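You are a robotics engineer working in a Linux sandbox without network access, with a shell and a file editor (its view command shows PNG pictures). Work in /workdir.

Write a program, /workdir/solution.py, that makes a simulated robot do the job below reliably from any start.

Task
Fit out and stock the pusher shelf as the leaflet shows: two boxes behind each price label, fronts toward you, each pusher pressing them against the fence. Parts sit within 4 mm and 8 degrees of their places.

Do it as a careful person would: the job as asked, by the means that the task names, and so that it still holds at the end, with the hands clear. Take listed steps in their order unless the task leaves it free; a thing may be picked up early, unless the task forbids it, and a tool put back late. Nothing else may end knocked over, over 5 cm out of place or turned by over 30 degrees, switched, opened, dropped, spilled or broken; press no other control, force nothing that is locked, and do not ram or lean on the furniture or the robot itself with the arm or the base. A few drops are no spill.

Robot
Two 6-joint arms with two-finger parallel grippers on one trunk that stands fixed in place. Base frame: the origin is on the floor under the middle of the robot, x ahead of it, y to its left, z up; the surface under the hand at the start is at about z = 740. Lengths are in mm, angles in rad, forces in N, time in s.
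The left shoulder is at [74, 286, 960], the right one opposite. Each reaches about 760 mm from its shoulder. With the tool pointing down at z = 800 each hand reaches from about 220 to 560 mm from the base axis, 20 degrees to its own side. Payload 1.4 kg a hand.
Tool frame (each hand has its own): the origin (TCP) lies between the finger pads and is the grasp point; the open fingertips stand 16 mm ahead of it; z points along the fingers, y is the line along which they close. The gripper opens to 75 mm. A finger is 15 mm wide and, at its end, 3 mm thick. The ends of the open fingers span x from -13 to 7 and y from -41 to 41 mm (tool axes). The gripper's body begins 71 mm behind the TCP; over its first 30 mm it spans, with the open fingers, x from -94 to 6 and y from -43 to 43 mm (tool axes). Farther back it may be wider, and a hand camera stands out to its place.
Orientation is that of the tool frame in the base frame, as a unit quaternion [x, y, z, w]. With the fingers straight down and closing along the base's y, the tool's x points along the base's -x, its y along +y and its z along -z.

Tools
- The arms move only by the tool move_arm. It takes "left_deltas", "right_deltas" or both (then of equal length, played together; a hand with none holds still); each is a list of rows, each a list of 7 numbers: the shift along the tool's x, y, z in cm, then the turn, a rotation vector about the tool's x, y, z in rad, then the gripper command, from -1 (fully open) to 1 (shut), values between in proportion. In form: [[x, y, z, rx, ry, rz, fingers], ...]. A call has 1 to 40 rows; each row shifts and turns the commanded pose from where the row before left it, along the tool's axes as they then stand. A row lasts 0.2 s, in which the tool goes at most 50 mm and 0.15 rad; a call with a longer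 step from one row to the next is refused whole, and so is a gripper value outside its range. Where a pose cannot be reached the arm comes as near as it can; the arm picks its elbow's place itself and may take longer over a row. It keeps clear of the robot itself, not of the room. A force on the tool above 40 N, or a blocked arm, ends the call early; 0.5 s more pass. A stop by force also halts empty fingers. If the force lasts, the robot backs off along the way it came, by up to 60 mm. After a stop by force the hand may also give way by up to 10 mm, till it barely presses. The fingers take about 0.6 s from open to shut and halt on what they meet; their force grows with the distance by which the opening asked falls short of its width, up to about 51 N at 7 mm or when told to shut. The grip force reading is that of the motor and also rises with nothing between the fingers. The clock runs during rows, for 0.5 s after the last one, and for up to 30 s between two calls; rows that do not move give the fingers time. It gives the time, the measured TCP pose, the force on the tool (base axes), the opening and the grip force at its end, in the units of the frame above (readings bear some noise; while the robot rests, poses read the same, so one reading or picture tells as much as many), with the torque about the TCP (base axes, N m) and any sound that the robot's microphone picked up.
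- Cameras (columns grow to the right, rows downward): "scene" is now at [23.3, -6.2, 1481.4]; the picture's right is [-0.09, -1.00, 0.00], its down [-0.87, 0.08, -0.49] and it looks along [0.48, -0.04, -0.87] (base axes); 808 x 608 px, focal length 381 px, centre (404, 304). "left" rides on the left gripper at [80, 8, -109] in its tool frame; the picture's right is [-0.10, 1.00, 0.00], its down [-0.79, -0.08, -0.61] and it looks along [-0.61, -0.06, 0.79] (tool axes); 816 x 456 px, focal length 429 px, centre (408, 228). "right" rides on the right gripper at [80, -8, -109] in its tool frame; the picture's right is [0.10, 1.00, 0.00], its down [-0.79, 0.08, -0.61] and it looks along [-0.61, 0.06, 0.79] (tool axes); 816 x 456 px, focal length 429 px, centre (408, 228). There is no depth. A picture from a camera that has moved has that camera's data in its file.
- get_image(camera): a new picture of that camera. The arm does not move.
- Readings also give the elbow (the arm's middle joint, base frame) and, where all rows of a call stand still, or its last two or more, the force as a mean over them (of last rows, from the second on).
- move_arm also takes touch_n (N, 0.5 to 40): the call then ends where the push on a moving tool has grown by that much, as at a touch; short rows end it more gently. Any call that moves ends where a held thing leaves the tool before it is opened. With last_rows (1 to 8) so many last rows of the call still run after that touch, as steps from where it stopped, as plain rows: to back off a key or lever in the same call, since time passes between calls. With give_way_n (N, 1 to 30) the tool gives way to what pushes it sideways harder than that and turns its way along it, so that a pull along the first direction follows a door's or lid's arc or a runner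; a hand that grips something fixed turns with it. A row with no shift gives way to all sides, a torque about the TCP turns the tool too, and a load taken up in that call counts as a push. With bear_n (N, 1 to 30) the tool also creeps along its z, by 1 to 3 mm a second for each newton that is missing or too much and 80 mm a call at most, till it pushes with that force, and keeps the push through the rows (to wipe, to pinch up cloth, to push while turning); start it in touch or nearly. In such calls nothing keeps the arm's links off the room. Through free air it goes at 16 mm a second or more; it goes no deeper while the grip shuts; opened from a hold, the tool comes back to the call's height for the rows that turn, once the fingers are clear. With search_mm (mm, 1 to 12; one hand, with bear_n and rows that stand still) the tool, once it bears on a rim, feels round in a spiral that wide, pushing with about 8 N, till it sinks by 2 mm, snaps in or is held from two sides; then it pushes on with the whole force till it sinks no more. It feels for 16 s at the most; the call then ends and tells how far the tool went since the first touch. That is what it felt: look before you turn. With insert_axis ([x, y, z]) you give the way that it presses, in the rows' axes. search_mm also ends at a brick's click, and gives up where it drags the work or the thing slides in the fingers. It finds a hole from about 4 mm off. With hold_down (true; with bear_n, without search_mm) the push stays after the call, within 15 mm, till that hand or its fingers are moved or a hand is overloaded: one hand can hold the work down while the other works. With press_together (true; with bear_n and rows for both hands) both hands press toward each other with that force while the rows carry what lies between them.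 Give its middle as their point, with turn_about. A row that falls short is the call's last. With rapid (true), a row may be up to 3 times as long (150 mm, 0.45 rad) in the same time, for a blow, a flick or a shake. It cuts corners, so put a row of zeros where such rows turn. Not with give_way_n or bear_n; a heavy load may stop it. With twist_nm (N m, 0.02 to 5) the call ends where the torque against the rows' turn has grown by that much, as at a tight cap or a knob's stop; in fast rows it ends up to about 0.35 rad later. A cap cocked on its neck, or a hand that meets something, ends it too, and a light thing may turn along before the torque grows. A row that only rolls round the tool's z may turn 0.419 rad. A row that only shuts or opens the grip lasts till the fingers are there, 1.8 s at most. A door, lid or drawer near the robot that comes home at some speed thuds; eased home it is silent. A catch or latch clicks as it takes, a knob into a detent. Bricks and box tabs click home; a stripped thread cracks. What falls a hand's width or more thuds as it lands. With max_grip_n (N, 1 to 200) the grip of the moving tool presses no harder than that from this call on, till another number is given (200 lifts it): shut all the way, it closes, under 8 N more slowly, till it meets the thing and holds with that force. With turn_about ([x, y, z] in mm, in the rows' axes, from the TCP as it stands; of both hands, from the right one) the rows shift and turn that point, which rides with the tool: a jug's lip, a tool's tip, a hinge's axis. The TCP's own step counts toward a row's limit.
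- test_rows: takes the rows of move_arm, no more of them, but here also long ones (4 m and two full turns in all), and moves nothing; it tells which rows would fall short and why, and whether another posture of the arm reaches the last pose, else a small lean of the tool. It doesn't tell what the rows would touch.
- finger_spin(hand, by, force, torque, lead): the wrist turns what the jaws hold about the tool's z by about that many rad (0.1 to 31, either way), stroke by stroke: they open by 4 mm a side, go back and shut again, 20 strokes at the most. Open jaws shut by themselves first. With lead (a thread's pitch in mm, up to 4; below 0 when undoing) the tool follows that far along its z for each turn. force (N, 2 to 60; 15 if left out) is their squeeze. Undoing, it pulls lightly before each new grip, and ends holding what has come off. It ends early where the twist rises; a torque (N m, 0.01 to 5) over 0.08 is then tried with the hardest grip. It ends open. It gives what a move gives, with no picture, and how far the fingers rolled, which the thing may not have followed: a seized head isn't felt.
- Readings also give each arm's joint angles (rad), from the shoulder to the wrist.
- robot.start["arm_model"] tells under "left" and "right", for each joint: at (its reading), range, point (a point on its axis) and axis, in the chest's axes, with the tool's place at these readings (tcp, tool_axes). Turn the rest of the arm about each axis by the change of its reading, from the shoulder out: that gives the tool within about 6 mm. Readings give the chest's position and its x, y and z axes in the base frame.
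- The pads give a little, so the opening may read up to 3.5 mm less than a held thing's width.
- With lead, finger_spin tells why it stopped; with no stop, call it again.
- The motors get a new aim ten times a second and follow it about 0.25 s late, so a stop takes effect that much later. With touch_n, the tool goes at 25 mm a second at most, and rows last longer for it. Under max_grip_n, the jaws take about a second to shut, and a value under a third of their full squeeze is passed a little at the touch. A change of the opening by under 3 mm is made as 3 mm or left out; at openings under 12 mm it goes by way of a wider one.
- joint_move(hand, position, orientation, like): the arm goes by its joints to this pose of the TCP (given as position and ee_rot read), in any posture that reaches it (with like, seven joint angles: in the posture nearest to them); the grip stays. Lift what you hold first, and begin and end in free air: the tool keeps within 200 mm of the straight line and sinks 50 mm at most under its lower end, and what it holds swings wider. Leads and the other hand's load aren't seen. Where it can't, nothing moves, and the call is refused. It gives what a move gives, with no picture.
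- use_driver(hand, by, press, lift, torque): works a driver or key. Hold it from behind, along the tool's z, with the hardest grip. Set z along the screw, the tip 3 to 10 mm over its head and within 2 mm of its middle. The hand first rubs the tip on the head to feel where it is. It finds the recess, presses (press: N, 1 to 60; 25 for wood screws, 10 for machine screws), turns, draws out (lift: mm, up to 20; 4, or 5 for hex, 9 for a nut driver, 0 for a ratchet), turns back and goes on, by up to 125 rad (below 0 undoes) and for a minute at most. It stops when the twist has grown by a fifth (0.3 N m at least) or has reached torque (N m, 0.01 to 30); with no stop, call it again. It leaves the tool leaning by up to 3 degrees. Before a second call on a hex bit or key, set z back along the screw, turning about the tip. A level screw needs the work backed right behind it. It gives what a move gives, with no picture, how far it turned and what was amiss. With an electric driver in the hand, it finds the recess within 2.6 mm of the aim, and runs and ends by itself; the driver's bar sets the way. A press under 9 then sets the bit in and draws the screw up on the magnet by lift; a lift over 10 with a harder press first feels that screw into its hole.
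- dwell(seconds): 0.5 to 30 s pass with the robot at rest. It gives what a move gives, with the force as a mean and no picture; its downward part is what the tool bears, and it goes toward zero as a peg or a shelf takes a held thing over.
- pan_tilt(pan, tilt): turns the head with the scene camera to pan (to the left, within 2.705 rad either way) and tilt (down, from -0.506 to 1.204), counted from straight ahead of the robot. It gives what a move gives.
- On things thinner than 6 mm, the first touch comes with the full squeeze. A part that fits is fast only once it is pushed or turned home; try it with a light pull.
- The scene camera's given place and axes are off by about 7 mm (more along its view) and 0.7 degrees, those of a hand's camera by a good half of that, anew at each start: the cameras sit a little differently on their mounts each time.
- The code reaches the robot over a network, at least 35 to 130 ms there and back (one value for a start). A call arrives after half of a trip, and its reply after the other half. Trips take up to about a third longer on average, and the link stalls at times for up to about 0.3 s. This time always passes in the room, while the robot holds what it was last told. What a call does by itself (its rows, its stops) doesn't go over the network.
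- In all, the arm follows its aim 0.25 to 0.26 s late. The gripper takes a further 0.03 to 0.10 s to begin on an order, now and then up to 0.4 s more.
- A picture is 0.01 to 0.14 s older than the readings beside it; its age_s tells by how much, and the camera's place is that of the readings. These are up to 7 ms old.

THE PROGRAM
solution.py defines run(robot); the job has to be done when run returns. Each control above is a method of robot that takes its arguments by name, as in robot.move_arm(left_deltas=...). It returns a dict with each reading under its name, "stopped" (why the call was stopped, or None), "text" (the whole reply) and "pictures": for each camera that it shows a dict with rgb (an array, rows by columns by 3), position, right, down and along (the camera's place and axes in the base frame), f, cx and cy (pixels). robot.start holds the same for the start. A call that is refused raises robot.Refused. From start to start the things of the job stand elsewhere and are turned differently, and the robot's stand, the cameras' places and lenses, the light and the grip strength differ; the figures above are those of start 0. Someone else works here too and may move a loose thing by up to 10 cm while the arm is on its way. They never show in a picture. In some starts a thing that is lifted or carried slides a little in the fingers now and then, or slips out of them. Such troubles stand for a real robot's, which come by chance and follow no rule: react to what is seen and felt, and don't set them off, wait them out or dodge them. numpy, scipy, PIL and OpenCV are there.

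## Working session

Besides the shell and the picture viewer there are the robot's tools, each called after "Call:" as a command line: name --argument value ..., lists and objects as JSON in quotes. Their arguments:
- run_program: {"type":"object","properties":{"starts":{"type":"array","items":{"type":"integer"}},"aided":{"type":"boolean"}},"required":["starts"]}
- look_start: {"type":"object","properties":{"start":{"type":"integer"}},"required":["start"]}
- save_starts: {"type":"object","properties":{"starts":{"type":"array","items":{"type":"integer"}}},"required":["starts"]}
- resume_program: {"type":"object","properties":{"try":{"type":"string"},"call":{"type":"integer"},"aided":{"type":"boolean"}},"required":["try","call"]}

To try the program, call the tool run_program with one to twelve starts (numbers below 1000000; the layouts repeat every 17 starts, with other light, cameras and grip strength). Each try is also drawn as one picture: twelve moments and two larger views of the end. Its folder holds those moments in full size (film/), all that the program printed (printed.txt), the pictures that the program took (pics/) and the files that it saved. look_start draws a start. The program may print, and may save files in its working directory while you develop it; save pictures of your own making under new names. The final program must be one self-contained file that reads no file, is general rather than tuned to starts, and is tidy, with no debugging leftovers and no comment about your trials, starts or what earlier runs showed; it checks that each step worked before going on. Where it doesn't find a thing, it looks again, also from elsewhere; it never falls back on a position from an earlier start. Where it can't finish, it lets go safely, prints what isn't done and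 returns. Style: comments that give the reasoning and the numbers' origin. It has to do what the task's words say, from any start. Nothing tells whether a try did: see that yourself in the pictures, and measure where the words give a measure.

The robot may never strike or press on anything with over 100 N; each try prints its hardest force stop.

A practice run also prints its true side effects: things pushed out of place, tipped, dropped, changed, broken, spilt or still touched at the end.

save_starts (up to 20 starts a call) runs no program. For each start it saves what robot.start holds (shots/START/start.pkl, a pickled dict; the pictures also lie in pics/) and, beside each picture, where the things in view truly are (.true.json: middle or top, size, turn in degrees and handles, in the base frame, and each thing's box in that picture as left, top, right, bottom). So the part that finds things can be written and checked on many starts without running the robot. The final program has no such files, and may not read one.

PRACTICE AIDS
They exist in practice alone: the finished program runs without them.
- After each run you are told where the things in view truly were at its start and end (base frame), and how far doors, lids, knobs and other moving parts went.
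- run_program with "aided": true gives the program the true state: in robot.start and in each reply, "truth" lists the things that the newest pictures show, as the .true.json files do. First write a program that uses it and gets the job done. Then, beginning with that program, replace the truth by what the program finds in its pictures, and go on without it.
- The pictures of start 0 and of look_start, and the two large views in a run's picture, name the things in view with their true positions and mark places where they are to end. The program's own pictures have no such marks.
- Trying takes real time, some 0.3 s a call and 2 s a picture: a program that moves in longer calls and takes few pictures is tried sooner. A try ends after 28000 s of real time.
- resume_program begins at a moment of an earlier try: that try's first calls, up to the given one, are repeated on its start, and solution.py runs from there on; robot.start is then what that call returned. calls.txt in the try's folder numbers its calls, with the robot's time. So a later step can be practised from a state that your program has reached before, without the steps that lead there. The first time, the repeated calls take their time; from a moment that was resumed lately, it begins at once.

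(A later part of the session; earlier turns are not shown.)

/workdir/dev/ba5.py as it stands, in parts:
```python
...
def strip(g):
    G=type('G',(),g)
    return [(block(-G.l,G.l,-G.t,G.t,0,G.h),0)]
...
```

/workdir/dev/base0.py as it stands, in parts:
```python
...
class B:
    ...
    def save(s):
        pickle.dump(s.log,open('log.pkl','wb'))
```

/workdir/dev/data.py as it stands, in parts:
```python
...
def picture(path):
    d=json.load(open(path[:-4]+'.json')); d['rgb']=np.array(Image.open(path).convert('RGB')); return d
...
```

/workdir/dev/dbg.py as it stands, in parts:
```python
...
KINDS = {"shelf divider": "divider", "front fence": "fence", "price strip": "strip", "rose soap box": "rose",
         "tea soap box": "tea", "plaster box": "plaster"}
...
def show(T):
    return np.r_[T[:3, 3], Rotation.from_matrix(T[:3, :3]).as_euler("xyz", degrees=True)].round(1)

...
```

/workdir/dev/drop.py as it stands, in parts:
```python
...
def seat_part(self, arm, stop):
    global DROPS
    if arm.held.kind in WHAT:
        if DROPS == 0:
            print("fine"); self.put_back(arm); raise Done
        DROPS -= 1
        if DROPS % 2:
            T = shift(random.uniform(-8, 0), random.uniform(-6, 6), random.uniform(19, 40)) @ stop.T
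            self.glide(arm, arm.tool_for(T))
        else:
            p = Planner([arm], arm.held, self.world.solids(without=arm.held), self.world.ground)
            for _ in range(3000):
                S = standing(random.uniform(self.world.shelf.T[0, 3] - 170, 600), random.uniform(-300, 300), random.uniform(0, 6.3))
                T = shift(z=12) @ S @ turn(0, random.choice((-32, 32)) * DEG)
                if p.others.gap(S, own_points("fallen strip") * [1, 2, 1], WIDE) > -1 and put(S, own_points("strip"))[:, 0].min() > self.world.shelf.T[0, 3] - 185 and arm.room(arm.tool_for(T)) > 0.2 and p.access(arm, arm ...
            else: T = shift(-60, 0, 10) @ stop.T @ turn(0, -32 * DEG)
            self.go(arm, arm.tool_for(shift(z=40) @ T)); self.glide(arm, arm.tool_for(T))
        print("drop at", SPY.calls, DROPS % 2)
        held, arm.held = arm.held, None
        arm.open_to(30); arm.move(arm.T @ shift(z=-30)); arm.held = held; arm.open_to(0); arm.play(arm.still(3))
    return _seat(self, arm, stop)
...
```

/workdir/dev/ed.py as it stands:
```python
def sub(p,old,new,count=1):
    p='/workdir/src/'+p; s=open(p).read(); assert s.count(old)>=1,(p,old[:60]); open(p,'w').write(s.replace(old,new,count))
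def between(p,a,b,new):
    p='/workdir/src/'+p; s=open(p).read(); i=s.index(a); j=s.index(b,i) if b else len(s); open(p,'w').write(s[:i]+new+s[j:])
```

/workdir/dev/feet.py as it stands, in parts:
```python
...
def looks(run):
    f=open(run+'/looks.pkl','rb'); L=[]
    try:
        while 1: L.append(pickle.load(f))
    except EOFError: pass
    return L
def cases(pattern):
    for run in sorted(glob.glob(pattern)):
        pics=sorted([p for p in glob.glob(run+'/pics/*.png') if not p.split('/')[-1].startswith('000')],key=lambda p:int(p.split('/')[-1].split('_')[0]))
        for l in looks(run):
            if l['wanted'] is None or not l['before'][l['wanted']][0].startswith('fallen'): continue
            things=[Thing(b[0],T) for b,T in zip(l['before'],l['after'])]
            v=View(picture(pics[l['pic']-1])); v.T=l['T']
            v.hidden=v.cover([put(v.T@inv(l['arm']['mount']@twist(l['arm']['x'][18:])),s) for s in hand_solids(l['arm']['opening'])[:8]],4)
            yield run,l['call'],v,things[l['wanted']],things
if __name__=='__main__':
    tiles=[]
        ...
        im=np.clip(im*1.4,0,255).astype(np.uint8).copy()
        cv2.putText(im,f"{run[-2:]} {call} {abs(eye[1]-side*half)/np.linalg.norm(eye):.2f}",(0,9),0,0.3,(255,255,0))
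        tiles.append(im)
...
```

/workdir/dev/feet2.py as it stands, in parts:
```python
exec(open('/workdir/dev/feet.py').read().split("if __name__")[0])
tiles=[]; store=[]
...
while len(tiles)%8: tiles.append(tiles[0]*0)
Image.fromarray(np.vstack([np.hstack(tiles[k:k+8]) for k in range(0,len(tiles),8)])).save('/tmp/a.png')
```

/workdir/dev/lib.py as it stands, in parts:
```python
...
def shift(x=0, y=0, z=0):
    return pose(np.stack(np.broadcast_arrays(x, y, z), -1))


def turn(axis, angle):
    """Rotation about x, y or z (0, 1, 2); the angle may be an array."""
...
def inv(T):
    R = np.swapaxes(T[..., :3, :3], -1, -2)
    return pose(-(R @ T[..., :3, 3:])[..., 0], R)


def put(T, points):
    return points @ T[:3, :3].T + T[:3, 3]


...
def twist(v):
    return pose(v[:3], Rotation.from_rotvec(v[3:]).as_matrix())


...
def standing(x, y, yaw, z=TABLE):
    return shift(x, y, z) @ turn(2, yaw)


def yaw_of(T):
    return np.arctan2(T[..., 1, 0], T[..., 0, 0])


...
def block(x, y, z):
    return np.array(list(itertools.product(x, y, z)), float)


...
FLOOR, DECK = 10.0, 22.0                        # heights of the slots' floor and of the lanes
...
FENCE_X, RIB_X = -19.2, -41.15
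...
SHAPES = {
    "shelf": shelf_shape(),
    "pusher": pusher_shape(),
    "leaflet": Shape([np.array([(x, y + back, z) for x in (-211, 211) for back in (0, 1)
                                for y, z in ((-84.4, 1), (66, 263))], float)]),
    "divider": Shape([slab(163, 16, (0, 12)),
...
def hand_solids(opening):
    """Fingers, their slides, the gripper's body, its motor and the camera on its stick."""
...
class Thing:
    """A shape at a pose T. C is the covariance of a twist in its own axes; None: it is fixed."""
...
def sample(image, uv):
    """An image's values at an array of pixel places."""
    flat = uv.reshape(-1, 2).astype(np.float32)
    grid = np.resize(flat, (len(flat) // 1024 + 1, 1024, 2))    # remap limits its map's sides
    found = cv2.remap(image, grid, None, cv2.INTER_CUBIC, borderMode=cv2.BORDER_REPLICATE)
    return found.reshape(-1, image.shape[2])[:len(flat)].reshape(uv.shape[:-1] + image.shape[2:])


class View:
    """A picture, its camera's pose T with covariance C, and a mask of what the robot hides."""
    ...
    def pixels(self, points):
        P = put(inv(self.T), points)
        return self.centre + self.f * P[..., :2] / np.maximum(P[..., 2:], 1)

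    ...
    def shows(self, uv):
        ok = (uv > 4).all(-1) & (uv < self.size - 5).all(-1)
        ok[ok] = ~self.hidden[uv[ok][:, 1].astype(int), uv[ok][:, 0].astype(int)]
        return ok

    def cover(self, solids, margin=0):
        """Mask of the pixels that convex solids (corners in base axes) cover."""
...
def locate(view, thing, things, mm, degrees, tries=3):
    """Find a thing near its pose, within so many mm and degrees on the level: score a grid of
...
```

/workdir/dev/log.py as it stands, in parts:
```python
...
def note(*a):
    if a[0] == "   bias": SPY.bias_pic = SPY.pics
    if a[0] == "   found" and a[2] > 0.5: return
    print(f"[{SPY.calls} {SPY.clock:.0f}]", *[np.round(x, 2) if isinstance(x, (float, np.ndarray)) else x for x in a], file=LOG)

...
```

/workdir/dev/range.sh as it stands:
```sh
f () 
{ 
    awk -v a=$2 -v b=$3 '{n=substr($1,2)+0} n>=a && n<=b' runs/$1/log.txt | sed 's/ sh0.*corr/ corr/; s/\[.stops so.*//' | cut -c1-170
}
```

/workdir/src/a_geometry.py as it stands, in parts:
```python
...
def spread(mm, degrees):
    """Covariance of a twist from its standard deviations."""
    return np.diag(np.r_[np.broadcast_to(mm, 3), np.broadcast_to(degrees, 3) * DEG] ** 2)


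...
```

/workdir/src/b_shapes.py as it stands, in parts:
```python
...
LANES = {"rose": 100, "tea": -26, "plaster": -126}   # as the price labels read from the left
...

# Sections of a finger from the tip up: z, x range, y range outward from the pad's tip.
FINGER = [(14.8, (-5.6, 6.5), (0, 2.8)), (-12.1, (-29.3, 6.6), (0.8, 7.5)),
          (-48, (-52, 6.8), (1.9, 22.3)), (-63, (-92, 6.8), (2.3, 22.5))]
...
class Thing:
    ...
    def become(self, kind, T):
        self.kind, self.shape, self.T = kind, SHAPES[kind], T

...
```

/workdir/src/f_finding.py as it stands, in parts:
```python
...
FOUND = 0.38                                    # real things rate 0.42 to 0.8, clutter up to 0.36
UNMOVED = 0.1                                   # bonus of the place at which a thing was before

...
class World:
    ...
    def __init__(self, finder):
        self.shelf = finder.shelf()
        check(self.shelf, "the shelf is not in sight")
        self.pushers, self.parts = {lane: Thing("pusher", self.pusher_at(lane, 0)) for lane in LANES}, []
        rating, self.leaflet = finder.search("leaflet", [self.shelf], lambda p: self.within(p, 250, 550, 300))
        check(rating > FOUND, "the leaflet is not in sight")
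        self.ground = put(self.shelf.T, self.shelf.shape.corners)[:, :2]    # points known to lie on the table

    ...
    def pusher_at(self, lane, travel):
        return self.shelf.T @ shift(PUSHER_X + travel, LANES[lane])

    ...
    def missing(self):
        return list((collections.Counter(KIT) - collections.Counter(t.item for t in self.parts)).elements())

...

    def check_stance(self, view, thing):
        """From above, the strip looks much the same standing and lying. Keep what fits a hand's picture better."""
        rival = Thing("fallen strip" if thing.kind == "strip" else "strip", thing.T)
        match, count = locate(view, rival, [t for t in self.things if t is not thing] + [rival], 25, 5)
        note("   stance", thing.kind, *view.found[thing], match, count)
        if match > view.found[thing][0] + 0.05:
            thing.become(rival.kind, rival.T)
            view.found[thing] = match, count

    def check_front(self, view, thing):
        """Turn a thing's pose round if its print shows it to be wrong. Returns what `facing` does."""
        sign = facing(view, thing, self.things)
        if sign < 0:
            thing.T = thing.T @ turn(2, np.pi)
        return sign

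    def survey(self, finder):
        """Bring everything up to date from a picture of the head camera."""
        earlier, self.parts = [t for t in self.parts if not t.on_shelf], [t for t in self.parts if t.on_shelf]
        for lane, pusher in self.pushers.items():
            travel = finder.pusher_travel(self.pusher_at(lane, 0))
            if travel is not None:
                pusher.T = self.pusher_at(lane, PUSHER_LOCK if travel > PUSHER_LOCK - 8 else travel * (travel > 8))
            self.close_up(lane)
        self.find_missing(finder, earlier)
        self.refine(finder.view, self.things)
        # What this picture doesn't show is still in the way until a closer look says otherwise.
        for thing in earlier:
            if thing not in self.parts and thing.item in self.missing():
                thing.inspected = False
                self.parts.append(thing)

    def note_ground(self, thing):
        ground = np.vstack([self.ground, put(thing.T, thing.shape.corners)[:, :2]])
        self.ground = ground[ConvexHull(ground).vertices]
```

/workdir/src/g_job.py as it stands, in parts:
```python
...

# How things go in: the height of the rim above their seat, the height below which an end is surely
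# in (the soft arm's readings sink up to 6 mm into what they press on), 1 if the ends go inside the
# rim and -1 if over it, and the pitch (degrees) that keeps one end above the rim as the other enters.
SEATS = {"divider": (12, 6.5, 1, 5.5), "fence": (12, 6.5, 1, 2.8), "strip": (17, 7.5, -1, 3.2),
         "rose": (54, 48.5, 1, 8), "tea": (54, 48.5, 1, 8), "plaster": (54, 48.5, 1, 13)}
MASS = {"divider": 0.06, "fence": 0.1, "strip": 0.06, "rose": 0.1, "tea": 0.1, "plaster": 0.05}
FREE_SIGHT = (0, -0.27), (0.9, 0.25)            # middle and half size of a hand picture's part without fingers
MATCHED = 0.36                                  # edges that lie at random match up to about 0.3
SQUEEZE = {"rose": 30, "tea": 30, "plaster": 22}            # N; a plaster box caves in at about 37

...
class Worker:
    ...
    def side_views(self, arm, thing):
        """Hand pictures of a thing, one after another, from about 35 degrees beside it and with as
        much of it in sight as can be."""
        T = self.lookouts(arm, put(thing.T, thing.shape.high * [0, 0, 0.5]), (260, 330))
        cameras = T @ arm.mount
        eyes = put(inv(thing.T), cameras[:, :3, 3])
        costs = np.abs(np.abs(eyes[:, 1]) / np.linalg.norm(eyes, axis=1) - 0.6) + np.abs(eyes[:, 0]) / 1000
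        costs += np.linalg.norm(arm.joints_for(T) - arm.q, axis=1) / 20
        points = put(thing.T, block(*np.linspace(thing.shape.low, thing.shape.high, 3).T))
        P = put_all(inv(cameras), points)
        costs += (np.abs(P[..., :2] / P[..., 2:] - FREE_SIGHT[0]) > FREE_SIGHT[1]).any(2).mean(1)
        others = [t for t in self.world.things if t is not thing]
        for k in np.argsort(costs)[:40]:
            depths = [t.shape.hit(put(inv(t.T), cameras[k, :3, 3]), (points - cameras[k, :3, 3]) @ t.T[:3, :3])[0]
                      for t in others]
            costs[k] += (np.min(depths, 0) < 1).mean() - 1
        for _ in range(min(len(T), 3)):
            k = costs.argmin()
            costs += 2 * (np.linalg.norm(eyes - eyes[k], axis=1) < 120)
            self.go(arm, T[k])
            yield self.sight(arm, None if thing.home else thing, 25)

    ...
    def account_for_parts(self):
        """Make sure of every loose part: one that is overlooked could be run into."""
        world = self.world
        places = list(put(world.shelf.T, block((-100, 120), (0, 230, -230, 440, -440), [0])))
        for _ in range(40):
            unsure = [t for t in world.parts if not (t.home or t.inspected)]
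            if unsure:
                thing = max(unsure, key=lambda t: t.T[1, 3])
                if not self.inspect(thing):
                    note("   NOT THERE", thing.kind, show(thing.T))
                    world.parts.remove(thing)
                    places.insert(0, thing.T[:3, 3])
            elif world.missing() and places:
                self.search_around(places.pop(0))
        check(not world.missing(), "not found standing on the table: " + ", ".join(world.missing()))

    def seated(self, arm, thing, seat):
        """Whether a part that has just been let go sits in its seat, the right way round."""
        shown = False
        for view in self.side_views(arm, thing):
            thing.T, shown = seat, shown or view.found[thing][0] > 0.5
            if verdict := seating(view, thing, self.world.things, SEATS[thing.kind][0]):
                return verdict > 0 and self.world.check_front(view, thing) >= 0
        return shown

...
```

```bash
cd /workdir; . dev/range.sh; f 039_start7 725 790 | cut -c1-190 | head -50; ls runs/039_start7/film
```

```text
[731 1131]    rss 397
[733 1136]    RESTING 0.5
[735 1137]    found strip 0.38 False
[735 1137]    or strip 0.38
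[735 1137]   OFF strip None true-est [-291.2  394.3   20. ] dyaw -26.4 tilt 3 (est 0)
[735 1137] survey: pushers [np.float64(-0.0), np.float64(0.0), np.float64(-0.0)] missing []
[738 1149]   look r corr [ 0.8  -1.21  0.25 -0.23 -0.08  0.03] true-est [-349.5  337.3   20. ] dyaw -18.5 tilt 3 (est 0) w=15.1
[738 1149]    stance strip 0.1 300 0.09 292
[741 1154]   look r corr [0. 0. 0. 0. 0. 0.] true-est [-398.9  266.6   20. ] dyaw -9.6 tilt 3 (est 0) w=15.1
[741 1154]    stance strip 0.09 235 0.07 211
[744 1159]   look r corr [ 0.72 -0.35 -0.51 -0.06  0.01  0.03] true-est [-436.   206.6   20. ] dyaw -0.5 tilt 3 (est 0) w=15.1
[744 1159]    stance strip 0.15 229 0.32 229
[744 1159]    NOT THERE fallen strip [ 271.9 -461.8  740.     0.     0.   -90.1]
[747 1165]   look r di0.56/64 di0.59/140 di0.55/139 di0.57/155 corr [-0.31  0.19  0.07 -0.02 -0.07  0.03]  w=15.1
[747 1165]    found strip 0.13 False
[747 1165]    or strip 0.13
[751 1177]    RESTING 0.5
[753 1178]   look l corr [ 0.39 -1.23 -0.49  0.09  0.01 -0.02]  w=20.2
[753 1178]    found strip 0.0 False
[753 1178]    or strip 0.0
[755 1181]    RESTING 1.4
[757 1182]   look l corr [ 0.25  0.49  0.14  0.02 -0.03  0.07]  w=20.2
[757 1182]    found strip 0.19 False
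[757 1182]    or strip 0.19
[762 1196]   look r corr [ 0.14 -0.36 -0.17  0.05 -0.04  0.15]  w=15.1
[762 1196]    found strip 0.19 False
[762 1196]    or strip 0.19
[767 1209]   look l corr [ 0.65  0.07 -0.46 -0.01 -0.01 -0.04]  w=20.2
[767 1209]    found strip 0.0 False
[767 1209]    or None 0.0
[772 1220]   look r di0.59/56 di0.61/89 corr [-0.31 -0.37  0.08  0.04 -0.06  0.02]  w=15.1
[772 1220]    found strip 0.0 False
[772 1220]    or None 0.0
[777 1231]   look l corr [-0.56 -0.31  0.77 -0.05 -0.09 -0.05]  w=20.2
[777 1231]    found strip 0.1 False
[777 1231]    or fallen strip 0.13
[779 1234]    RESTING 0.5
[780 1234]    RESTING 0.6
[782 1235]   look l corr [ 0.37  0.4  -0.74  0.07  0.04  0.04]  w=20.2
[782 1235]    found strip 0.0 False
[782 1235]    or None 0.0
[787 1248]   look r corr [-0.   -0.07 -0.09  0.1  -0.01  0.12]  w=15.1
[787 1248]    found strip 0.0 False
[787 1248]    or None 0.0
00_0s.png
01_89s.png
02_148s.png
03_276s.png
04_442s.png
05_601s.png
06_711s.png
07_864s.png
08_1073s.png
09_1284s.png
10_1431s.png
11_1585s.png
```

```bash
cd /workdir; . dev/range.sh; f 039_start6 149 215 | cut -c1-190 | head -50;  f 039_start2 167 190 | cut -c1-190 | head -30
```

```text
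[155 269]    rss 396
[157 274]    RESTING 1.1
[159 275]    found strip 0.16 False
[159 275]    or fallen strip 0.17
[159 275]   OFF strip None true-est [-7.6  1.4 19. ] dyaw -0.1 tilt 3 (est 0)
[159 275] survey: pushers [np.float64(-0.0), np.float64(0.0), np.float64(-0.0)] missing []
[162 286]   look r corr [-0.29 -0.33 -0.05  0.04 -0.08 -0.01] true-est [  7.7 -13.3  19. ] dyaw -1.9 tilt 3 (est 0) w=20.1
[162 286]    stance strip 0.44 132 0.46 79
[165 291]   look r corr [ 0.67  0.35 -0.19 -0.06  0.05  0.18] true-est [ 17.4 -15.5  19. ] dyaw -2.1 tilt 3 (est 0) w=20.1
[165 291]    stance strip 0.48 111 0.5 79
[168 297]   look r corr [ 0.49 -0.17  0.24  0.12 -0.12 -0.08] true-est [  7.2 -26.3  19. ] dyaw -4.7 tilt 3 (est 0) w=20.1
[168 297]    stance strip 0.5 65 0.0 0
[168 297]    NOT THERE strip [443.3 -95.9 740.    0.    0.  -85.9]
[170 307]    RESTING 0.9
[172 308]   look r corr [-0.91 -0.35  0.35 -0.06 -0.15  0.02]  w=20.1
[172 308]    found strip 0.0 False
[172 308]    or None 0.0
[175 312]   look r corr [-0.33  0.18 -0.29 -0.06  0.01  0.04]  w=20.1
[175 312]    found strip 0.0 False
[175 312]    or None 0.0
[180 328]   look l corr [ 0.86  0.78  0.32  0.18  0.13 -0.01]  w=74.9
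[180 328]    found strip 0.0 False
[180 328]    or None 0.0
[185 343]   look r corr [-0.87 -0.29  0.43 -0.01 -0.13  0.02]  w=20.1
[185 343]    found strip 0.11 False
[185 343]    or strip 0.11
[190 357]   look l corr [ 0.74  0.12 -0.12  0.12 -0.1   0.03]  w=74.9
[190 357]    found strip 0.0 False
[190 357]    or None 0.0
[195 369]   look r di0.58/22 di0.47/59 di0.64/140 corr [-0.8   0.34  0.22  0.05 -0.06  0.02]  w=20.1
[195 369]    found strip 0.0 False
[195 369]    or None 0.0
[198 379]   look r corr [ 0.07 -0.56 -0.61  0.15  0.01  0.05]  w=20.1
[198 379]    found strip 0.42 False
[198 379]    or strip 0.42
[201 385]   look r corr [-0.73 -0.81  0.31  0.13  0.02 -0.07] true-est [  6.9 -15.4  19. ] dyaw -2.6 tilt 3 (est 0) w=20.1
[201 385]    stance strip 0.57 153 0.5 51
[204 391]   look r corr [-0.28 -0.26  0.15 -0.02 -0.14 -0.12] true-est [ 13.  -15.9  19. ] dyaw -2.8 tilt 3 (est 0) w=20.1
[204 391]    stance strip 0.55 144 0.54 52
[206 397]    RESTING 1.0
[208 398]   look r corr [-0.35 -0.35 -0.42  0.01 -0.01  0.02] true-est [ 6.1 -7.3 19. ] dyaw -1.5 tilt 3 (est 0) w=20.1
[208 398]    stance strip 0.53 164 0.28 55
[208 398] STEP price strip
[211 404]    rss 396
[212 404]    found strip 0.19 False
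[212 404]    or strip 0.19
[212 404]   OFF strip None true-est [ 6.1 -7.3 19. ] dyaw -1.5 tilt 3 (est 0)
[212 404] survey: pushers [np.float64(-0.0), np.float64(0.0), np.float64(-0.0)] missing []
[214 414]    RESTING 1.0
[173 288]    rss 397
[176 293]    found strip 0.1 True
[176 293]    or strip 0.1
[176 293]   OFF strip None true-est [-4.6  2.  19. ] dyaw 0.0 tilt 3 (est 0)
[176 293] survey: pushers [np.float64(-0.0), np.float64(-0.0), np.float64(-0.0)] missing []
[179 304]   look l corr [ 0.53  0.3   0.21 -0.01 -0.1   0.02] true-est [ 18.9 -14.9  19. ] dyaw 2.5 tilt 3 (est 0) w=74.9
[179 304]    stance strip 0.58 108 0.63 27
[182 310]   look l corr [ 0.37  0.02  1.05  0.09 -0.07  0.11] true-est [ -8.1 -17.   19. ] dyaw 2.0 tilt 3 (est 0) w=74.9
[182 310]    stance strip 0.43 124 0.57 36
[185 317]   look l corr [-0.74 -0.59 -0.39  0.08 -0.07 -0.1 ] true-est [ 9.4 -8.  28.6] dyaw 0.0 tilt 3 (est 0) w=74.9
[185 317]    stance fallen strip 0.47 161 0.38 171
[185 317]    groove -1.0 -0.042259693
[185 317] STEP price strip
[188 326]    rss 397
[189 326]    found strip 0.0 False
[189 326]    or fallen strip 0.1
[189 326]   OFF fallen strip None true-est [-9.4  8.  28.6] dyaw 0.0 tilt 3 (est 0)
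[189 326] survey: pushers [np.float64(-0.0), np.float64(-0.0), np.float64(-0.0)] missing []
```

```bash
cd /workdir; cat > dev/stance.py <<'EOF'
exec(open('/workdir/dev/feet.py').read().split("if __name__")[0])
def cases(pattern):
    for run in sorted(glob.glob(pattern)):
        pics=sorted([p for p in glob.glob(run+'/pics/*.png') if not p.split('/')[-1].startswith('000')],key=lambda p:int(p.split('/')[-1].split('_')[0]))
        for l in looks(run):
            if l['wanted'] is None or not l['before'][l['wanted']][0].endswith('strip') or l['reach']!=25 or l['before'][l['wanted']][2]: continue
            things=[Thing(b[0],T) for b,T in zip(l['before'],l['after'])]
            v=View(picture(pics[l['pic']-1])); v.T=l['T']; v.C=l['C']
            v.hidden=v.cover([put(v.T@inv(l['arm']['mount']@twist(l['arm']['x'][18:])),s) for s in hand_solids(l['arm']['opening'])[:8]],4)
            yield run,l,v,things[l['wanted']],things
if __name__=='__main__':
  for run,l,v,t,things in cases(sys.argv[1]):
    shelf=things[0]; others=[u for u in things if u is not t]
    seat=shelf.T@standing(RIB_X,0,-np.pi/2,FLOOR)
    if np.linalg.norm((t.T-seat)[:2,3])>70: continue
    tr=[(u['centre'],u['tilt']) for u in l['truth'] or [] if KINDS.get(u['name'])=='strip']
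    flat=standing(*t.T[:2,3],yaw_of(t.T))
    out=[]
    for kind,T,mm in [("strip",flat,25),("fallen strip",flat,25)]+[("strip",seat@shift(z=(a+b)/2)@turn(1,(a-b)/328),12) for a,b in itertools.product((0,17),repeat=2)]:
        r=Thing(kind,T); m,c=locate(v,r,others+[r],mm,mm/5)
        d=(inv(seat)@r.T)
        out.append(f"{m:.2f}/{c:3d}({d[0,3]:3.0f},{d[1,3]:3.0f})")
    print(run[-9:],l['call'],*out,tr)
EOF
OMP_NUM_THREADS=1 python3 dev/stance.py 'runs/039_*'
```

```text
39_start1 178 0.30/242(  5, -7) 0.72/254(  5,-31) 0.46/244( -4, -2) 0.39/253( -2, -9) 0.43/252(  5, -9) 0.26/253( -4,-12) [([434.0, 95.0, 745.0], 90)]
39_start1 240 0.72/251( 11,-55) 0.31/245( -1,-49) 0.49/213(  0, -9) 0.36/213( -2, -9) 0.40/212(  3, -9) 0.42/214(  9,-12) [([410.0, 89.0, 755.0], 0)]
39_start1 385 0.31/244( -2,-20) 0.69/255(  1,-45) 0.48/229(  2, -3) 0.33/233( -2, -9) 0.39/231(  1, -9) 0.36/233(  2,-11) [([421.0, 99.0, 745.0], 90)]
39_start1 584 0.28/181( -4,  1) 0.67/254(  4,-24) 0.46/248( -3, -2) 0.43/258( -2, -9) 0.43/257(  6, -9) 0.29/261(  3,-13) [([440.0, 96.0, 745.0], 90)]
39_start1 606 0.28/219(-10, -8) 0.70/252(-11,-32) 0.52/239( -5, -2) 0.42/246( -4, -9) 0.40/246(  1, -9) 0.30/248(  0,-10) [([433.0, 111.0, 745.0], 90)]
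9_start13 164 0.32/228(  2,-10) 0.78/240( -3,-36) 0.60/221(  4, -2) 0.47/228( -1, -8) 0.48/228(  7, -7) 0.35/237( -9,-13) [([279.0, -47.0, 745.0], 90)]
9_start13 226 0.79/244(-26,-42) 0.38/223(-19,-23) 0.58/202( -3, -2) 0.51/210( -2, -7) 0.47/209(  5, -7) 0.34/220( -4,-13) [([273.0, -24.0, 755.0], 0)]
9_start13 425 0.37/225(  3,-12) 0.78/240(  1,-38) 0.61/218(  4, -2) 0.50/226( -0, -8) 0.47/227(  7, -7) 0.33/235( -1,-13) [([277.0, -51.0, 745.0], 90)]
9_start13 484 0.78/243( 18,-37) 0.39/229( 17,-27) 0.59/204(  0, -2) 0.53/213(  5, -7) 0.48/212(  7, -7) 0.39/221(  0,-13) [([278.0, -68.0, 755.0], 0)]
9_start13 558 0.21/291( -0,-24) 0.60/304(  3,-49) 0.53/263(  4, -2) 0.37/274( -1, -8) 0.36/272( -1, -7) 0.23/285( -4,-12) [([266.0, -53.0, 745.0], 90)]
9_start13 622 0.74/242( 18,-38) 0.35/234( 26,-37) 0.63/196(  5, -2) 0.45/204(  2, -8) 0.46/204(  4, -7) 0.39/213(  1,-13) [([277.0, -68.0, 755.0], 180)]
9_start13 687 0.32/229(  5,-11) 0.63/241(  1,-36) 0.57/223(  4, -2) 0.48/228( -0, -8) 0.46/228(  7, -7) 0.37/237( -9,-14) [([279.0, -51.0, 745.0], 90)]
9_start13 745 0.75/243(  1,-36) 0.22/175(  4,-13) 0.58/205( -1, -2) 0.55/214(  0, -7) 0.53/214(  7, -7) 0.40/221( -1,-13) [([279.0, -52.0, 755.0], 0)]
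9_start13 785 0.30/219( -5,-16) 0.61/241(  1,-41) 0.57/198(  4, -2) 0.51/206( -0, -8) 0.47/206( -1, -8) 0.34/214( -2,-14) [([274.0, -51.0, 745.0], 90)]
9_start13 845 0.73/243( -0,-42) 0.37/221(  8,-23) 0.57/200( -2, -2) 0.50/208( -1, -7) 0.46/205(  3, -7) 0.35/214( -4,-13) [([273.0, -50.0, 755.0], 0)]
39_start2 179 0.63/118( 11, 15) 0.63/ 27( -6, 16) 0.45/191( -8,  7) 0.30/255(  5, -7) 0.63/249(  3, -0) 0.42/259(  5, -8) [([365.0, 46.0, 774.0], 3)]
39_start2 182 0.47/126( 24, 16) 0.57/ 36(  2, 15) 0.35/205(  4,  9) 0.25/326(  6, -8) 0.65/309(  3, -1) 0.30/327(  5,-11) [([365.0, 46.0, 774.0], 3)]
39_start2 185 0.38/171( 13, 13) 0.32/194(  3,  8) 0.36/251(  4,  5) 0.29/324(  6, -6) 0.58/315(  3, -0) 0.42/331(  4, -8) [([365.0, 46.0, 774.0], 3)]
39_start2 192 0.41/155( 14, 15) 0.44/180( 13,  8) 0.39/258(-10,  7) 0.32/347(  1, -7) 0.58/337(  3, -1) 0.40/356(  5, -9) [([365.0, 46.0, 774.0], 3)]
39_start2 200 0.45/151( 13, 15) 0.46/204( 16,  8) 0.40/254(  4,  7) 0.33/342(  3, -7) 0.63/334(  3, -1) 0.41/353(  5, -9) [([365.0, 46.0, 774.0], 3)]
39_start6 162 0.44/130(-12, 13) 0.46/ 79( -1,  9) 0.41/251( -4, -0) 0.53/255( -3,  0) 0.29/261(  7, -7) 0.34/266( -5, -8) [([415.0, -96.0, 774.0], 3)]
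39_start6 165 0.48/113(-22, 15) 0.50/ 79( -4,  9) 0.42/249( -4, -0) 0.50/258( -4, -1) 0.28/257( 10, -6) 0.33/257( -5,-10) [([415.0, -96.0, 774.0], 3)]
39_start6 168 0.15/ 20(-20, 35) 0.00/  0(-13, 26) 0.31/310( -4,  2) 0.61/318( -3, -1) 0.24/323( -3, -3) 0.26/321( -6, -8) [([415.0, -96.0, 774.0], 3)]
39_start6 201 0.57/153(-12, 15) 0.50/ 51(-16, 15) 0.39/252( -4,  7) 0.52/331( -3, -0) 0.24/337(  0, -4) 0.34/346(  9, -8) [([415.0, -96.0, 774.0], 3)]
39_start6 204 0.55/146(-18, 15) 0.54/ 52(-18, 14) 0.34/246( -4,  7) 0.51/323( -4, -0) 0.25/330( 10, -4) 0.32/341( -5,-10) [([415.0, -96.0, 774.0], 3)]
39_start6 208 0.51/165(-10,  7) 0.28/ 55(  2, 12) 0.49/224( -4,  3) 0.56/255( -3, -1) 0.49/245(  5, -0) 0.36/264(  7, -4) [([415.0, -96.0, 774.0], 3)]
39_start6 216 0.54/134(-11, 13) 0.46/ 38(-16, 14) 0.38/260( -4, -1) 0.53/262( -3, -0) 0.31/269(  6, -7) 0.35/274( -5, -8) [([415.0, -96.0, 774.0], 3)]
39_start6 219 0.17/ 39(-19, 31) 0.66/ 23(  9, 20) 0.34/224( -5,  9) 0.56/331( -3, -1) 0.23/336( -2, -5) 0.26/350( -6, -9) [([415.0, -96.0, 774.0], 3)]
39_start6 222 0.15/ 16(  8, 33) 0.68/ 18( 12, 20) 0.36/255( -5,  2) 0.52/272( -4, -1) 0.28/264( -6, -9) 0.22/274(  5,-11) [([415.0, -96.0, 774.0], 3)]
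39_start6 256 0.59/148(-11, 15) 0.49/ 48(-16, 15) 0.41/247( -4,  7) 0.52/324( -3, -0) 0.25/335( -6, -7) 0.32/338(  7, -8) [([415.0, -96.0, 774.0], 3)]
39_start6 259 0.53/143(-18, 16) 0.56/ 45(-17, 15) 0.36/244( -4,  7) 0.52/321( -4, -0) 0.24/332(  4, -7) 0.32/338( -5,-10) [([415.0, -96.0, 774.0], 3)]
39_start6 262 0.56/ 88(  0, 19) 0.00/  0( -2, 18) 0.47/222( -4,  3) 0.54/254( -4, -1) 0.47/244(  5, -0) 0.35/264(  7, -4) [([415.0, -96.0, 774.0], 3)]
39_start6 269 0.53/132( 11, 13) 0.65/ 37( -2, 14) 0.39/207( -4,  5) 0.55/261( -3, -0) 0.31/266(  6, -6) 0.35/271( -5, -7) [([415.0, -96.0, 774.0], 3)]
39_start7 210 0.32/230( -0,-21) 0.73/241(  1,-45) 0.52/211( -1, -9) 0.41/211( -4, -9) 0.44/213(  2, -9) 0.34/217(  1,-12) [([420.0, -1.0, 745.0], 90)]
39_start7 267 0.77/243(-35,-30) 0.39/235(-39,-24) 0.48/230(  1, -3) 0.45/237( -6, -8) 0.50/235( -1, -9) 0.33/235( 11,-11) [([435.0, 35.0, 755.0], 0)]
39_start7 471 0.28/178( -4,  1) 0.74/248(  3,-25) 0.47/243( -4, -2) 0.42/246( -8, -8) 0.51/239(  1, -3) 0.31/252(  4,-11) [([440.0, -3.0, 745.0], 90)]
39_start7 496 0.29/326(-25,-50) 0.71/308(-25,-41) 0.41/274( -2, -9) 0.34/273( -1,-10) 0.35/272(  4, -9) 0.33/280(  3,-12) [([424.0, 25.0, 745.0], 90)]
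39_start9 215 0.27/225( -6,-10) 0.76/245( -4,-36) 0.52/226(  2, -3) 0.43/232(  9,-10) 0.43/230(  1, -8) 0.37/230(  1,-11) [([329.0, 4.0, 745.0], 90)]
39_start9 443 0.36/257(  1,-54) 0.65/247(  1,-45) 0.48/225( -1, -9) 0.39/220( 10,-10) 0.38/223(  1, -9) 0.38/227(  1,-12) [([320.0, -1.0, 745.0], 90)]
39_start9 672 0.29/218( -3, -8) 0.75/251(  2,-35) 0.51/230(  2, -3) 0.38/240(  9,-10) 0.38/239(  1, -9) 0.37/238(  2,-11) [([330.0, -2.0, 745.0], 90)]
39_start9 701 0.29/237( -0,-10) 0.76/250(  2,-35) 0.51/232( -4, -3) 0.37/240( -2, -9) 0.38/238(  1, -9) 0.37/238(  2,-11) [([330.0, -2.0, 745.0], 90)]
```

```bash
cd /workdir; cat > dev/groove.py <<'EOF'
exec(open('/workdir/dev/stance.py').read().split("if __name__=='__main__':\n  for")[0])
tiles=[]
for run,l,v,t,things in cases('runs/03[89]_*'):
    if t.kind!='fallen strip' : continue
    tr=[(u['centre'],u['tilt'],u['yaw']) for u in l['truth'] or [] if KINDS.get(u['name'])=='strip']
    if not tr or tr[0][1]!=90: continue
    long,half,top=t.shape.high; eye=put(inv(t.T),v.T[:3,3]); side=np.sign(eye[1])
    x=np.linspace(-0.9,0.9,100)*long; z=np.arange(16,-5,-0.5)
    P=put(t.T,block(x,[side*half],z)); uv=v.pixels(P); im=sample(v.image,uv).reshape(len(x),len(z),3).transpose(1,0,2)
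    seen=v.shows(uv).reshape(len(x),len(z)).all(1)
    prof=np.median(np.log(im[:,seen,1]+3),1)
    print(run[-9:],l['call'],f"{abs(eye[1]-side*half)/np.linalg.norm(eye):.2f}",' '.join(f"{p:3.0f}" for p in 100*(prof[10:33:2]-prof[10:33].mean())))
    im=np.clip(im*1.5,0,255).astype(np.uint8).copy(); im=cv2.resize(im,None,fx=2,fy=2,interpolation=cv2.INTER_NEAREST)
    cv2.putText(im,f"{run[-2:]} {l['call']}",(0,9),0,0.35,(255,255,0))
    tiles.append(im)
while len(tiles)%6: tiles.append(tiles[0]*0)
Image.fromarray(np.vstack([np.hstack(tiles[k:k+6]) for k in range(0,len(tiles),6)])).save('/tmp/a.png')
EOF
OMP_NUM_THREADS=1 python3 dev/groove.py
```

```text
38_start0 185 0.55  25  11   3  -1  -4  -6 -10 -13 -18 -14  11  32
38_start0 211 0.40  21   9   2  -2  -3  -4  -5  -9 -14 -14   4  29
38_start0 301 0.55  26  10   2  -1  -4  -6  -9 -13 -19 -14  11  34
38_start0 426 0.55  26  10   2   0  -4  -7  -9 -13 -17 -12  10  31
38_start0 608 0.54  28  13   3  -1  -3  -5  -8 -12 -16 -14   4  27
8_start13 159 0.37  32  19   6  -2  -6  -8  -9 -12 -15 -11   2  20
38_start2 260 0.55  28  12   3  -2  -3  -6  -7  -9 -15 -15   2  27
38_start2 386 0.55  30  12   1  -2  -5  -7  -8 -10 -16 -15   6  30
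38_start2 520 0.56  36  14   2  -3  -4  -6  -9 -12 -18 -17   3  31
38_start2 652 0.56  35  18   7   1  -2  -6 -11 -14 -20 -21  -0  32
39_start1 178 0.53  39  22   6  -1  -4  -7 -10 -12 -16 -20  -5  27
39_start1 281 0.54  37  20   4  -3  -6  -7  -9 -11 -16 -22  -2  31
39_start1 385 0.53  34  17   4  -2  -5  -8 -12 -16 -21 -18  11  39
39_start1 485 0.54  27  11   2  -1  -4  -7  -9 -12 -17 -14   8  34
39_start1 584 0.54  41  29  11   1  -3  -6  -9 -11 -15 -19 -16  10
39_start1 606 0.54  33  15   2  -2  -5  -9 -10 -14 -17 -17   6  37
39_start1 710 0.55  30  12   1  -3  -5  -7  -9 -12 -18 -17   9  40
9_start13 164 0.39  30  15   2  -5  -7  -9 -10 -14 -15  -8  10  29
9_start13 425 0.39  30  14   2  -4  -7  -9 -11 -14 -15  -7  10  27
9_start13 558 0.31  41  30  17   4  -8 -14 -16 -18 -19 -16  -2  18
9_start13 687 0.39  35  23  10  -1  -9 -14 -16 -19 -19 -11   9  30
9_start13 785 0.38  34  21   9  -3 -10 -13 -16 -19 -18  -8  10  31
39_start7 210 0.55  24  13   5   1  -2  -5  -8 -10 -15 -15   2  25
39_start7 308 0.52  22   8   2  -0  -1  -3  -5  -6  -9 -15  -5  26
39_start7 335 0.52  28  12   5   2  -1  -3  -6  -9 -14 -19  -5  24
39_start7 471 0.53  26  18   7   2  -1  -3  -5  -7 -11 -15 -10  11
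39_start7 496 0.52  22  10   4   3   1  -2  -5  -8 -12 -17  -5  21
39_start7 602 0.51  24  12   5   3   0  -2  -6  -9 -13 -17  -4  21
39_start9 215 0.56  34  16   3  -1  -3  -6  -8 -11 -16 -18  -1  28
39_start9 317 0.55  64  48  26   4 -15 -23 -22 -19 -20 -22 -14  16
39_start9 443 0.55  40  26   9 -12 -20 -18 -12  -8  -7 -12   1  35
39_start9 578 0.55  43  19   4  -3  -5  -7  -9 -12 -17 -21  -3  34
39_start9 672 0.55  33  15   3  -1  -3  -5  -9 -11 -15 -17  -0  28
39_start9 701 0.55  32  15   4  -1  -3  -6  -8 -10 -15 -18   0  28
39_start9 800 0.55  38  16  -0  -7  -9 -10 -13 -18 -21 -11  17  41
```

View /tmp/a.png

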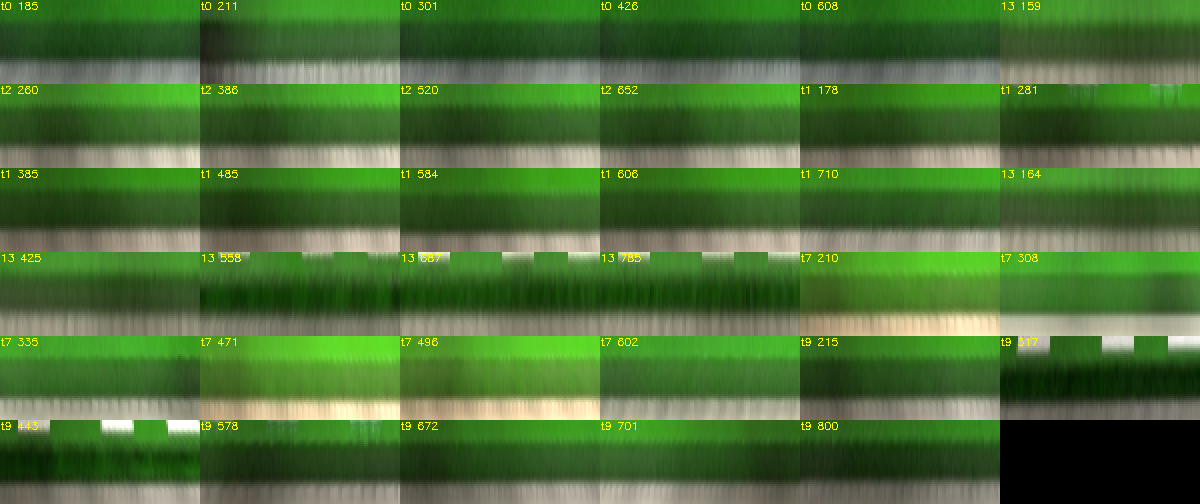

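```bash
cd /workdir; cat > /tmp/e.py <<'EOF'
exec(open('dev/ed.py').read())
F='src/f_finding.py'; G='src/g_job.py'; E='src/e_planning.py'
between(F,'def seating(view, thing, things, rim):','        thing.C = spread((2, 0.7, 0.7)','''def perches(kind, seat):
    """The poses of a part in its seat, and with one end or both up on the rim."""
    return [seat @ shift(z=(a + b) / 2) @ turn(1, (a - b) / (2 * SHAPES[kind].high[0]))
            for a, b in itertools.product((0, SEATS[kind][0]), repeat=2)]


def seating(view, thing, things):
    """1 if a part sits in the seat that its pose gives, -1 if an end is still up on the rim (the
    pose then follows it), 0 if this picture can't tell."""
    seat, camera, results = thing.T, (view.T, view.C), []
    for thing.T in perches(thing.kind, seat):
        view.T, view.C = camera
''')
EOF
cat dev/ed.py; cat dev/build.sh; sed -n 1,40p src/a_geometry.py
```

```text
def sub(p,old,new,count=1):
    p='/workdir/src/'+p; s=open(p).read(); assert s.count(old)>=1,(p,old[:60]); open(p,'w').write(s.replace(old,new,count))
def between(p,a,b,new):
    p='/workdir/src/'+p; s=open(p).read(); i=s.index(a); j=s.index(b,i) if b else len(s); open(p,'w').write(s[:i]+new+s[j:])
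#!/bin/bash
# usage: build.sh [extra files]  -> solution.py ; always refreshes dev/lib.py
cd /workdir
cat src/[a-z]_*.py > dev/lib.py
if [ -n "$1" ]; then cat dev/lib.py dev/dbg.py "$@" > solution.py; else grep -v '^ *note(' dev/lib.py > solution.py; fi
python3 -m py_compile solution.py && rm -rf __pycache__
"""Fit out and stock the pusher shelf.

The leaflet's steps: four dividers, the fence, the price strip, the pushers back until they lock,
a first row of boxes, a second row, and the pushers let forward against the boxes.

The parts fit with about 1 mm of play while the arms' readings are off by up to 10 mm and
6 degrees, so everything rests on matching the edges of known shapes in the pictures. The shelf
is the reference: each arm learns its own errors from looks at it.
Lengths are in mm. A pose is a 4x4 matrix; a twist is a shift followed by a rotation vector.
"""
import collections
import contextlib
import copy
import functools
import itertools

import cv2
import numpy as np
from scipy.ndimage import binary_erosion, gaussian_filter, maximum_filter
from scipy.spatial import ConvexHull
from scipy.spatial.transform import Rotation

DEG = np.pi / 180
TABLE = 740.0                                   # height of the table top
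SIDE = {"left": 1, "right": -1}


# ------------------------------------------------------------------ poses

def pose(p=(0, 0, 0), R=np.eye(3)):
    p, R = np.asarray(p, float), np.asarray(R, float)
    T = np.zeros(np.broadcast_shapes(p.shape[:-1], R.shape[:-2]) + (4, 4))
    T[..., :3, :3], T[..., :3, 3], T[..., 3, 3] = R, p, 1
    return T


def shift(x=0, y=0, z=0):
    return pose(np.stack(np.broadcast_arrays(x, y, z), -1))
```

```bash
cd /workdir; cat > /tmp/e.py <<'EOF'
exec(open('dev/ed.py').read())
F='f_finding.py'; G='g_job.py'; E='e_planning.py'; B='b_shapes.py'
seats='''# How things go in: the height of the rim above their seat, the height below which an end is surely
# in (the soft arm's readings sink up to 6 mm into what they press on), 1 if the ends go inside the
# rim and -1 if over it, and the pitch (degrees) that keeps one end above the rim as the other enters.
SEATS = {"divider": (12, 6.5, 1, 5.5), "fence": (12, 6.5, 1, 2.8), "strip": (17, 7.5, -1, 3.2),
         "rose": (54, 48.5, 1, 8), "tea": (54, 48.5, 1, 8), "plaster": (54, 48.5, 1, 13)}
'''
sub(G,seats,'')
sub(B,'# Sections of a finger from',seats+'\n# Sections of a finger from')
m='MATCHED = 0.36                                  # edges that lie at random match up to about 0.3\n'
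sub(G,m,'')
sub(F,'UNMOVED = 0.1 ',m+'UNMOVED = 0.1 ')
between(F,'def seating(view, thing, things, rim):','        thing.C = spread((2, 0.7, 0.7)','''def perches(kind, seat):
    """The poses of a part in its seat, and with one end or both up on the rim."""
    return [seat @ shift(z=(a + b) / 2) @ turn(1, (a - b) / (2 * SHAPES[kind].high[0]))
            for a, b in itertools.product((0, SEATS[kind][0]), repeat=2)]


def seating(view, thing, things):
    """1 if a part sits in the seat that its pose gives, -1 if an end is still up on the rim (the
    pose then follows it), 0 if this picture can't tell."""
    seat, camera, results = thing.T, (view.T, view.C), []
    for thing.T in perches(thing.kind, seat):
        view.T, view.C = camera
''')
sub(G,'seating(view, thing, self.world.things, SEATS[thing.kind][0])','seating(view, thing, self.world.things)')
between(F,'    def check_stance(','    def check_front(','''    def check_stance(self, view, strip):
        """A dropped strip may lie flat, which looks much the same from above, or have caught on its rib.
        Keep the stance that explains the most edge points in a hand's picture."""
        others, seat = [t for t in self.things if t is not strip], self.shelf.T @ standing(RIB_X, 0, -np.pi / 2, FLOOR)
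        rivals = [Thing(kind, standing(*strip.T[:2, 3], yaw_of(strip.T))) for kind in ("strip", "fallen strip")]
        if np.linalg.norm((strip.T - seat)[:2, 3]) < 60:
            rivals += [Thing("strip", T) for T in perches("strip", seat)]
        for rival in rivals:
            match, count = locate(view, rival, others + [rival], *((12, 2.5) if rival.on_shelf else (25, 5)))
            if match > MATCHED and match * count > 1.1 * np.prod(view.found[strip]):
                note("   stance", strip.kind, *view.found[strip], rival.kind, show(rival.T), match, count)
                strip.become(rival.kind, rival.T)
                view.found[strip] = match, count

''')
between(F,"        # What this picture doesn't show is still","    def note_ground",'''        self.unseen = [t for t in earlier if t not in self.parts]
        self.recall()

    def recall(self):
        """What the head camera didn't show is still there until a closer look says otherwise."""
        for thing in self.unseen[:]:
            if thing.item in self.missing():
                thing.inspected = False
                self.parts.append(thing)
                self.unseen.remove(thing)

''')
sub(F,'''        self.pushers, self.parts = {lane: Thing("pusher", self.pusher_at(lane, 0)) for lane in LANES}, []
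''','''        self.pushers = {lane: Thing("pusher", self.pusher_at(lane, 0)) for lane in LANES}
        self.parts, self.unseen = [], []
''')
sub(G,'''                    world.parts.remove(thing)
''','''                    world.parts.remove(thing)
                    world.recall()
''')
sub(G,'''        costs = np.abs(np.abs(eyes[:, 1]) / np.linalg.norm(eyes, axis=1) - 0.6) + np.abs(eyes[:, 0]) / 1000
''','''        beside = 0.85 if thing.kind == "fallen strip" else 0.6      # its narrow side shows only from low down
        costs = np.abs(np.abs(eyes[:, 1]) / np.linalg.norm(eyes, axis=1) - beside) + np.abs(eyes[:, 0]) / 1000
''')
EOF
python3 /tmp/e.py; sed -i 's/if DROPS % 2:/if DROPS % 3:/; s/print("drop at", SPY.calls, DROPS % 2)/print("drop at", SPY.calls, DROPS % 3)/; s/random.uniform(-8, 0), random.uniform(-6, 6), random.uniform(19, 40)/random.uniform(-5, 1), random.uniform(-6, 6), random.uniform(19, 40)/' dev/drop.py; dev/build.sh dev/log.py dev/drop.py; grep -n "random.uniform(-5" dev/drop.py
```

```text
18:            T = shift(random.uniform(-5, 1), random.uniform(-6, 6), random.uniform(19, 40)) @ stop.T
```

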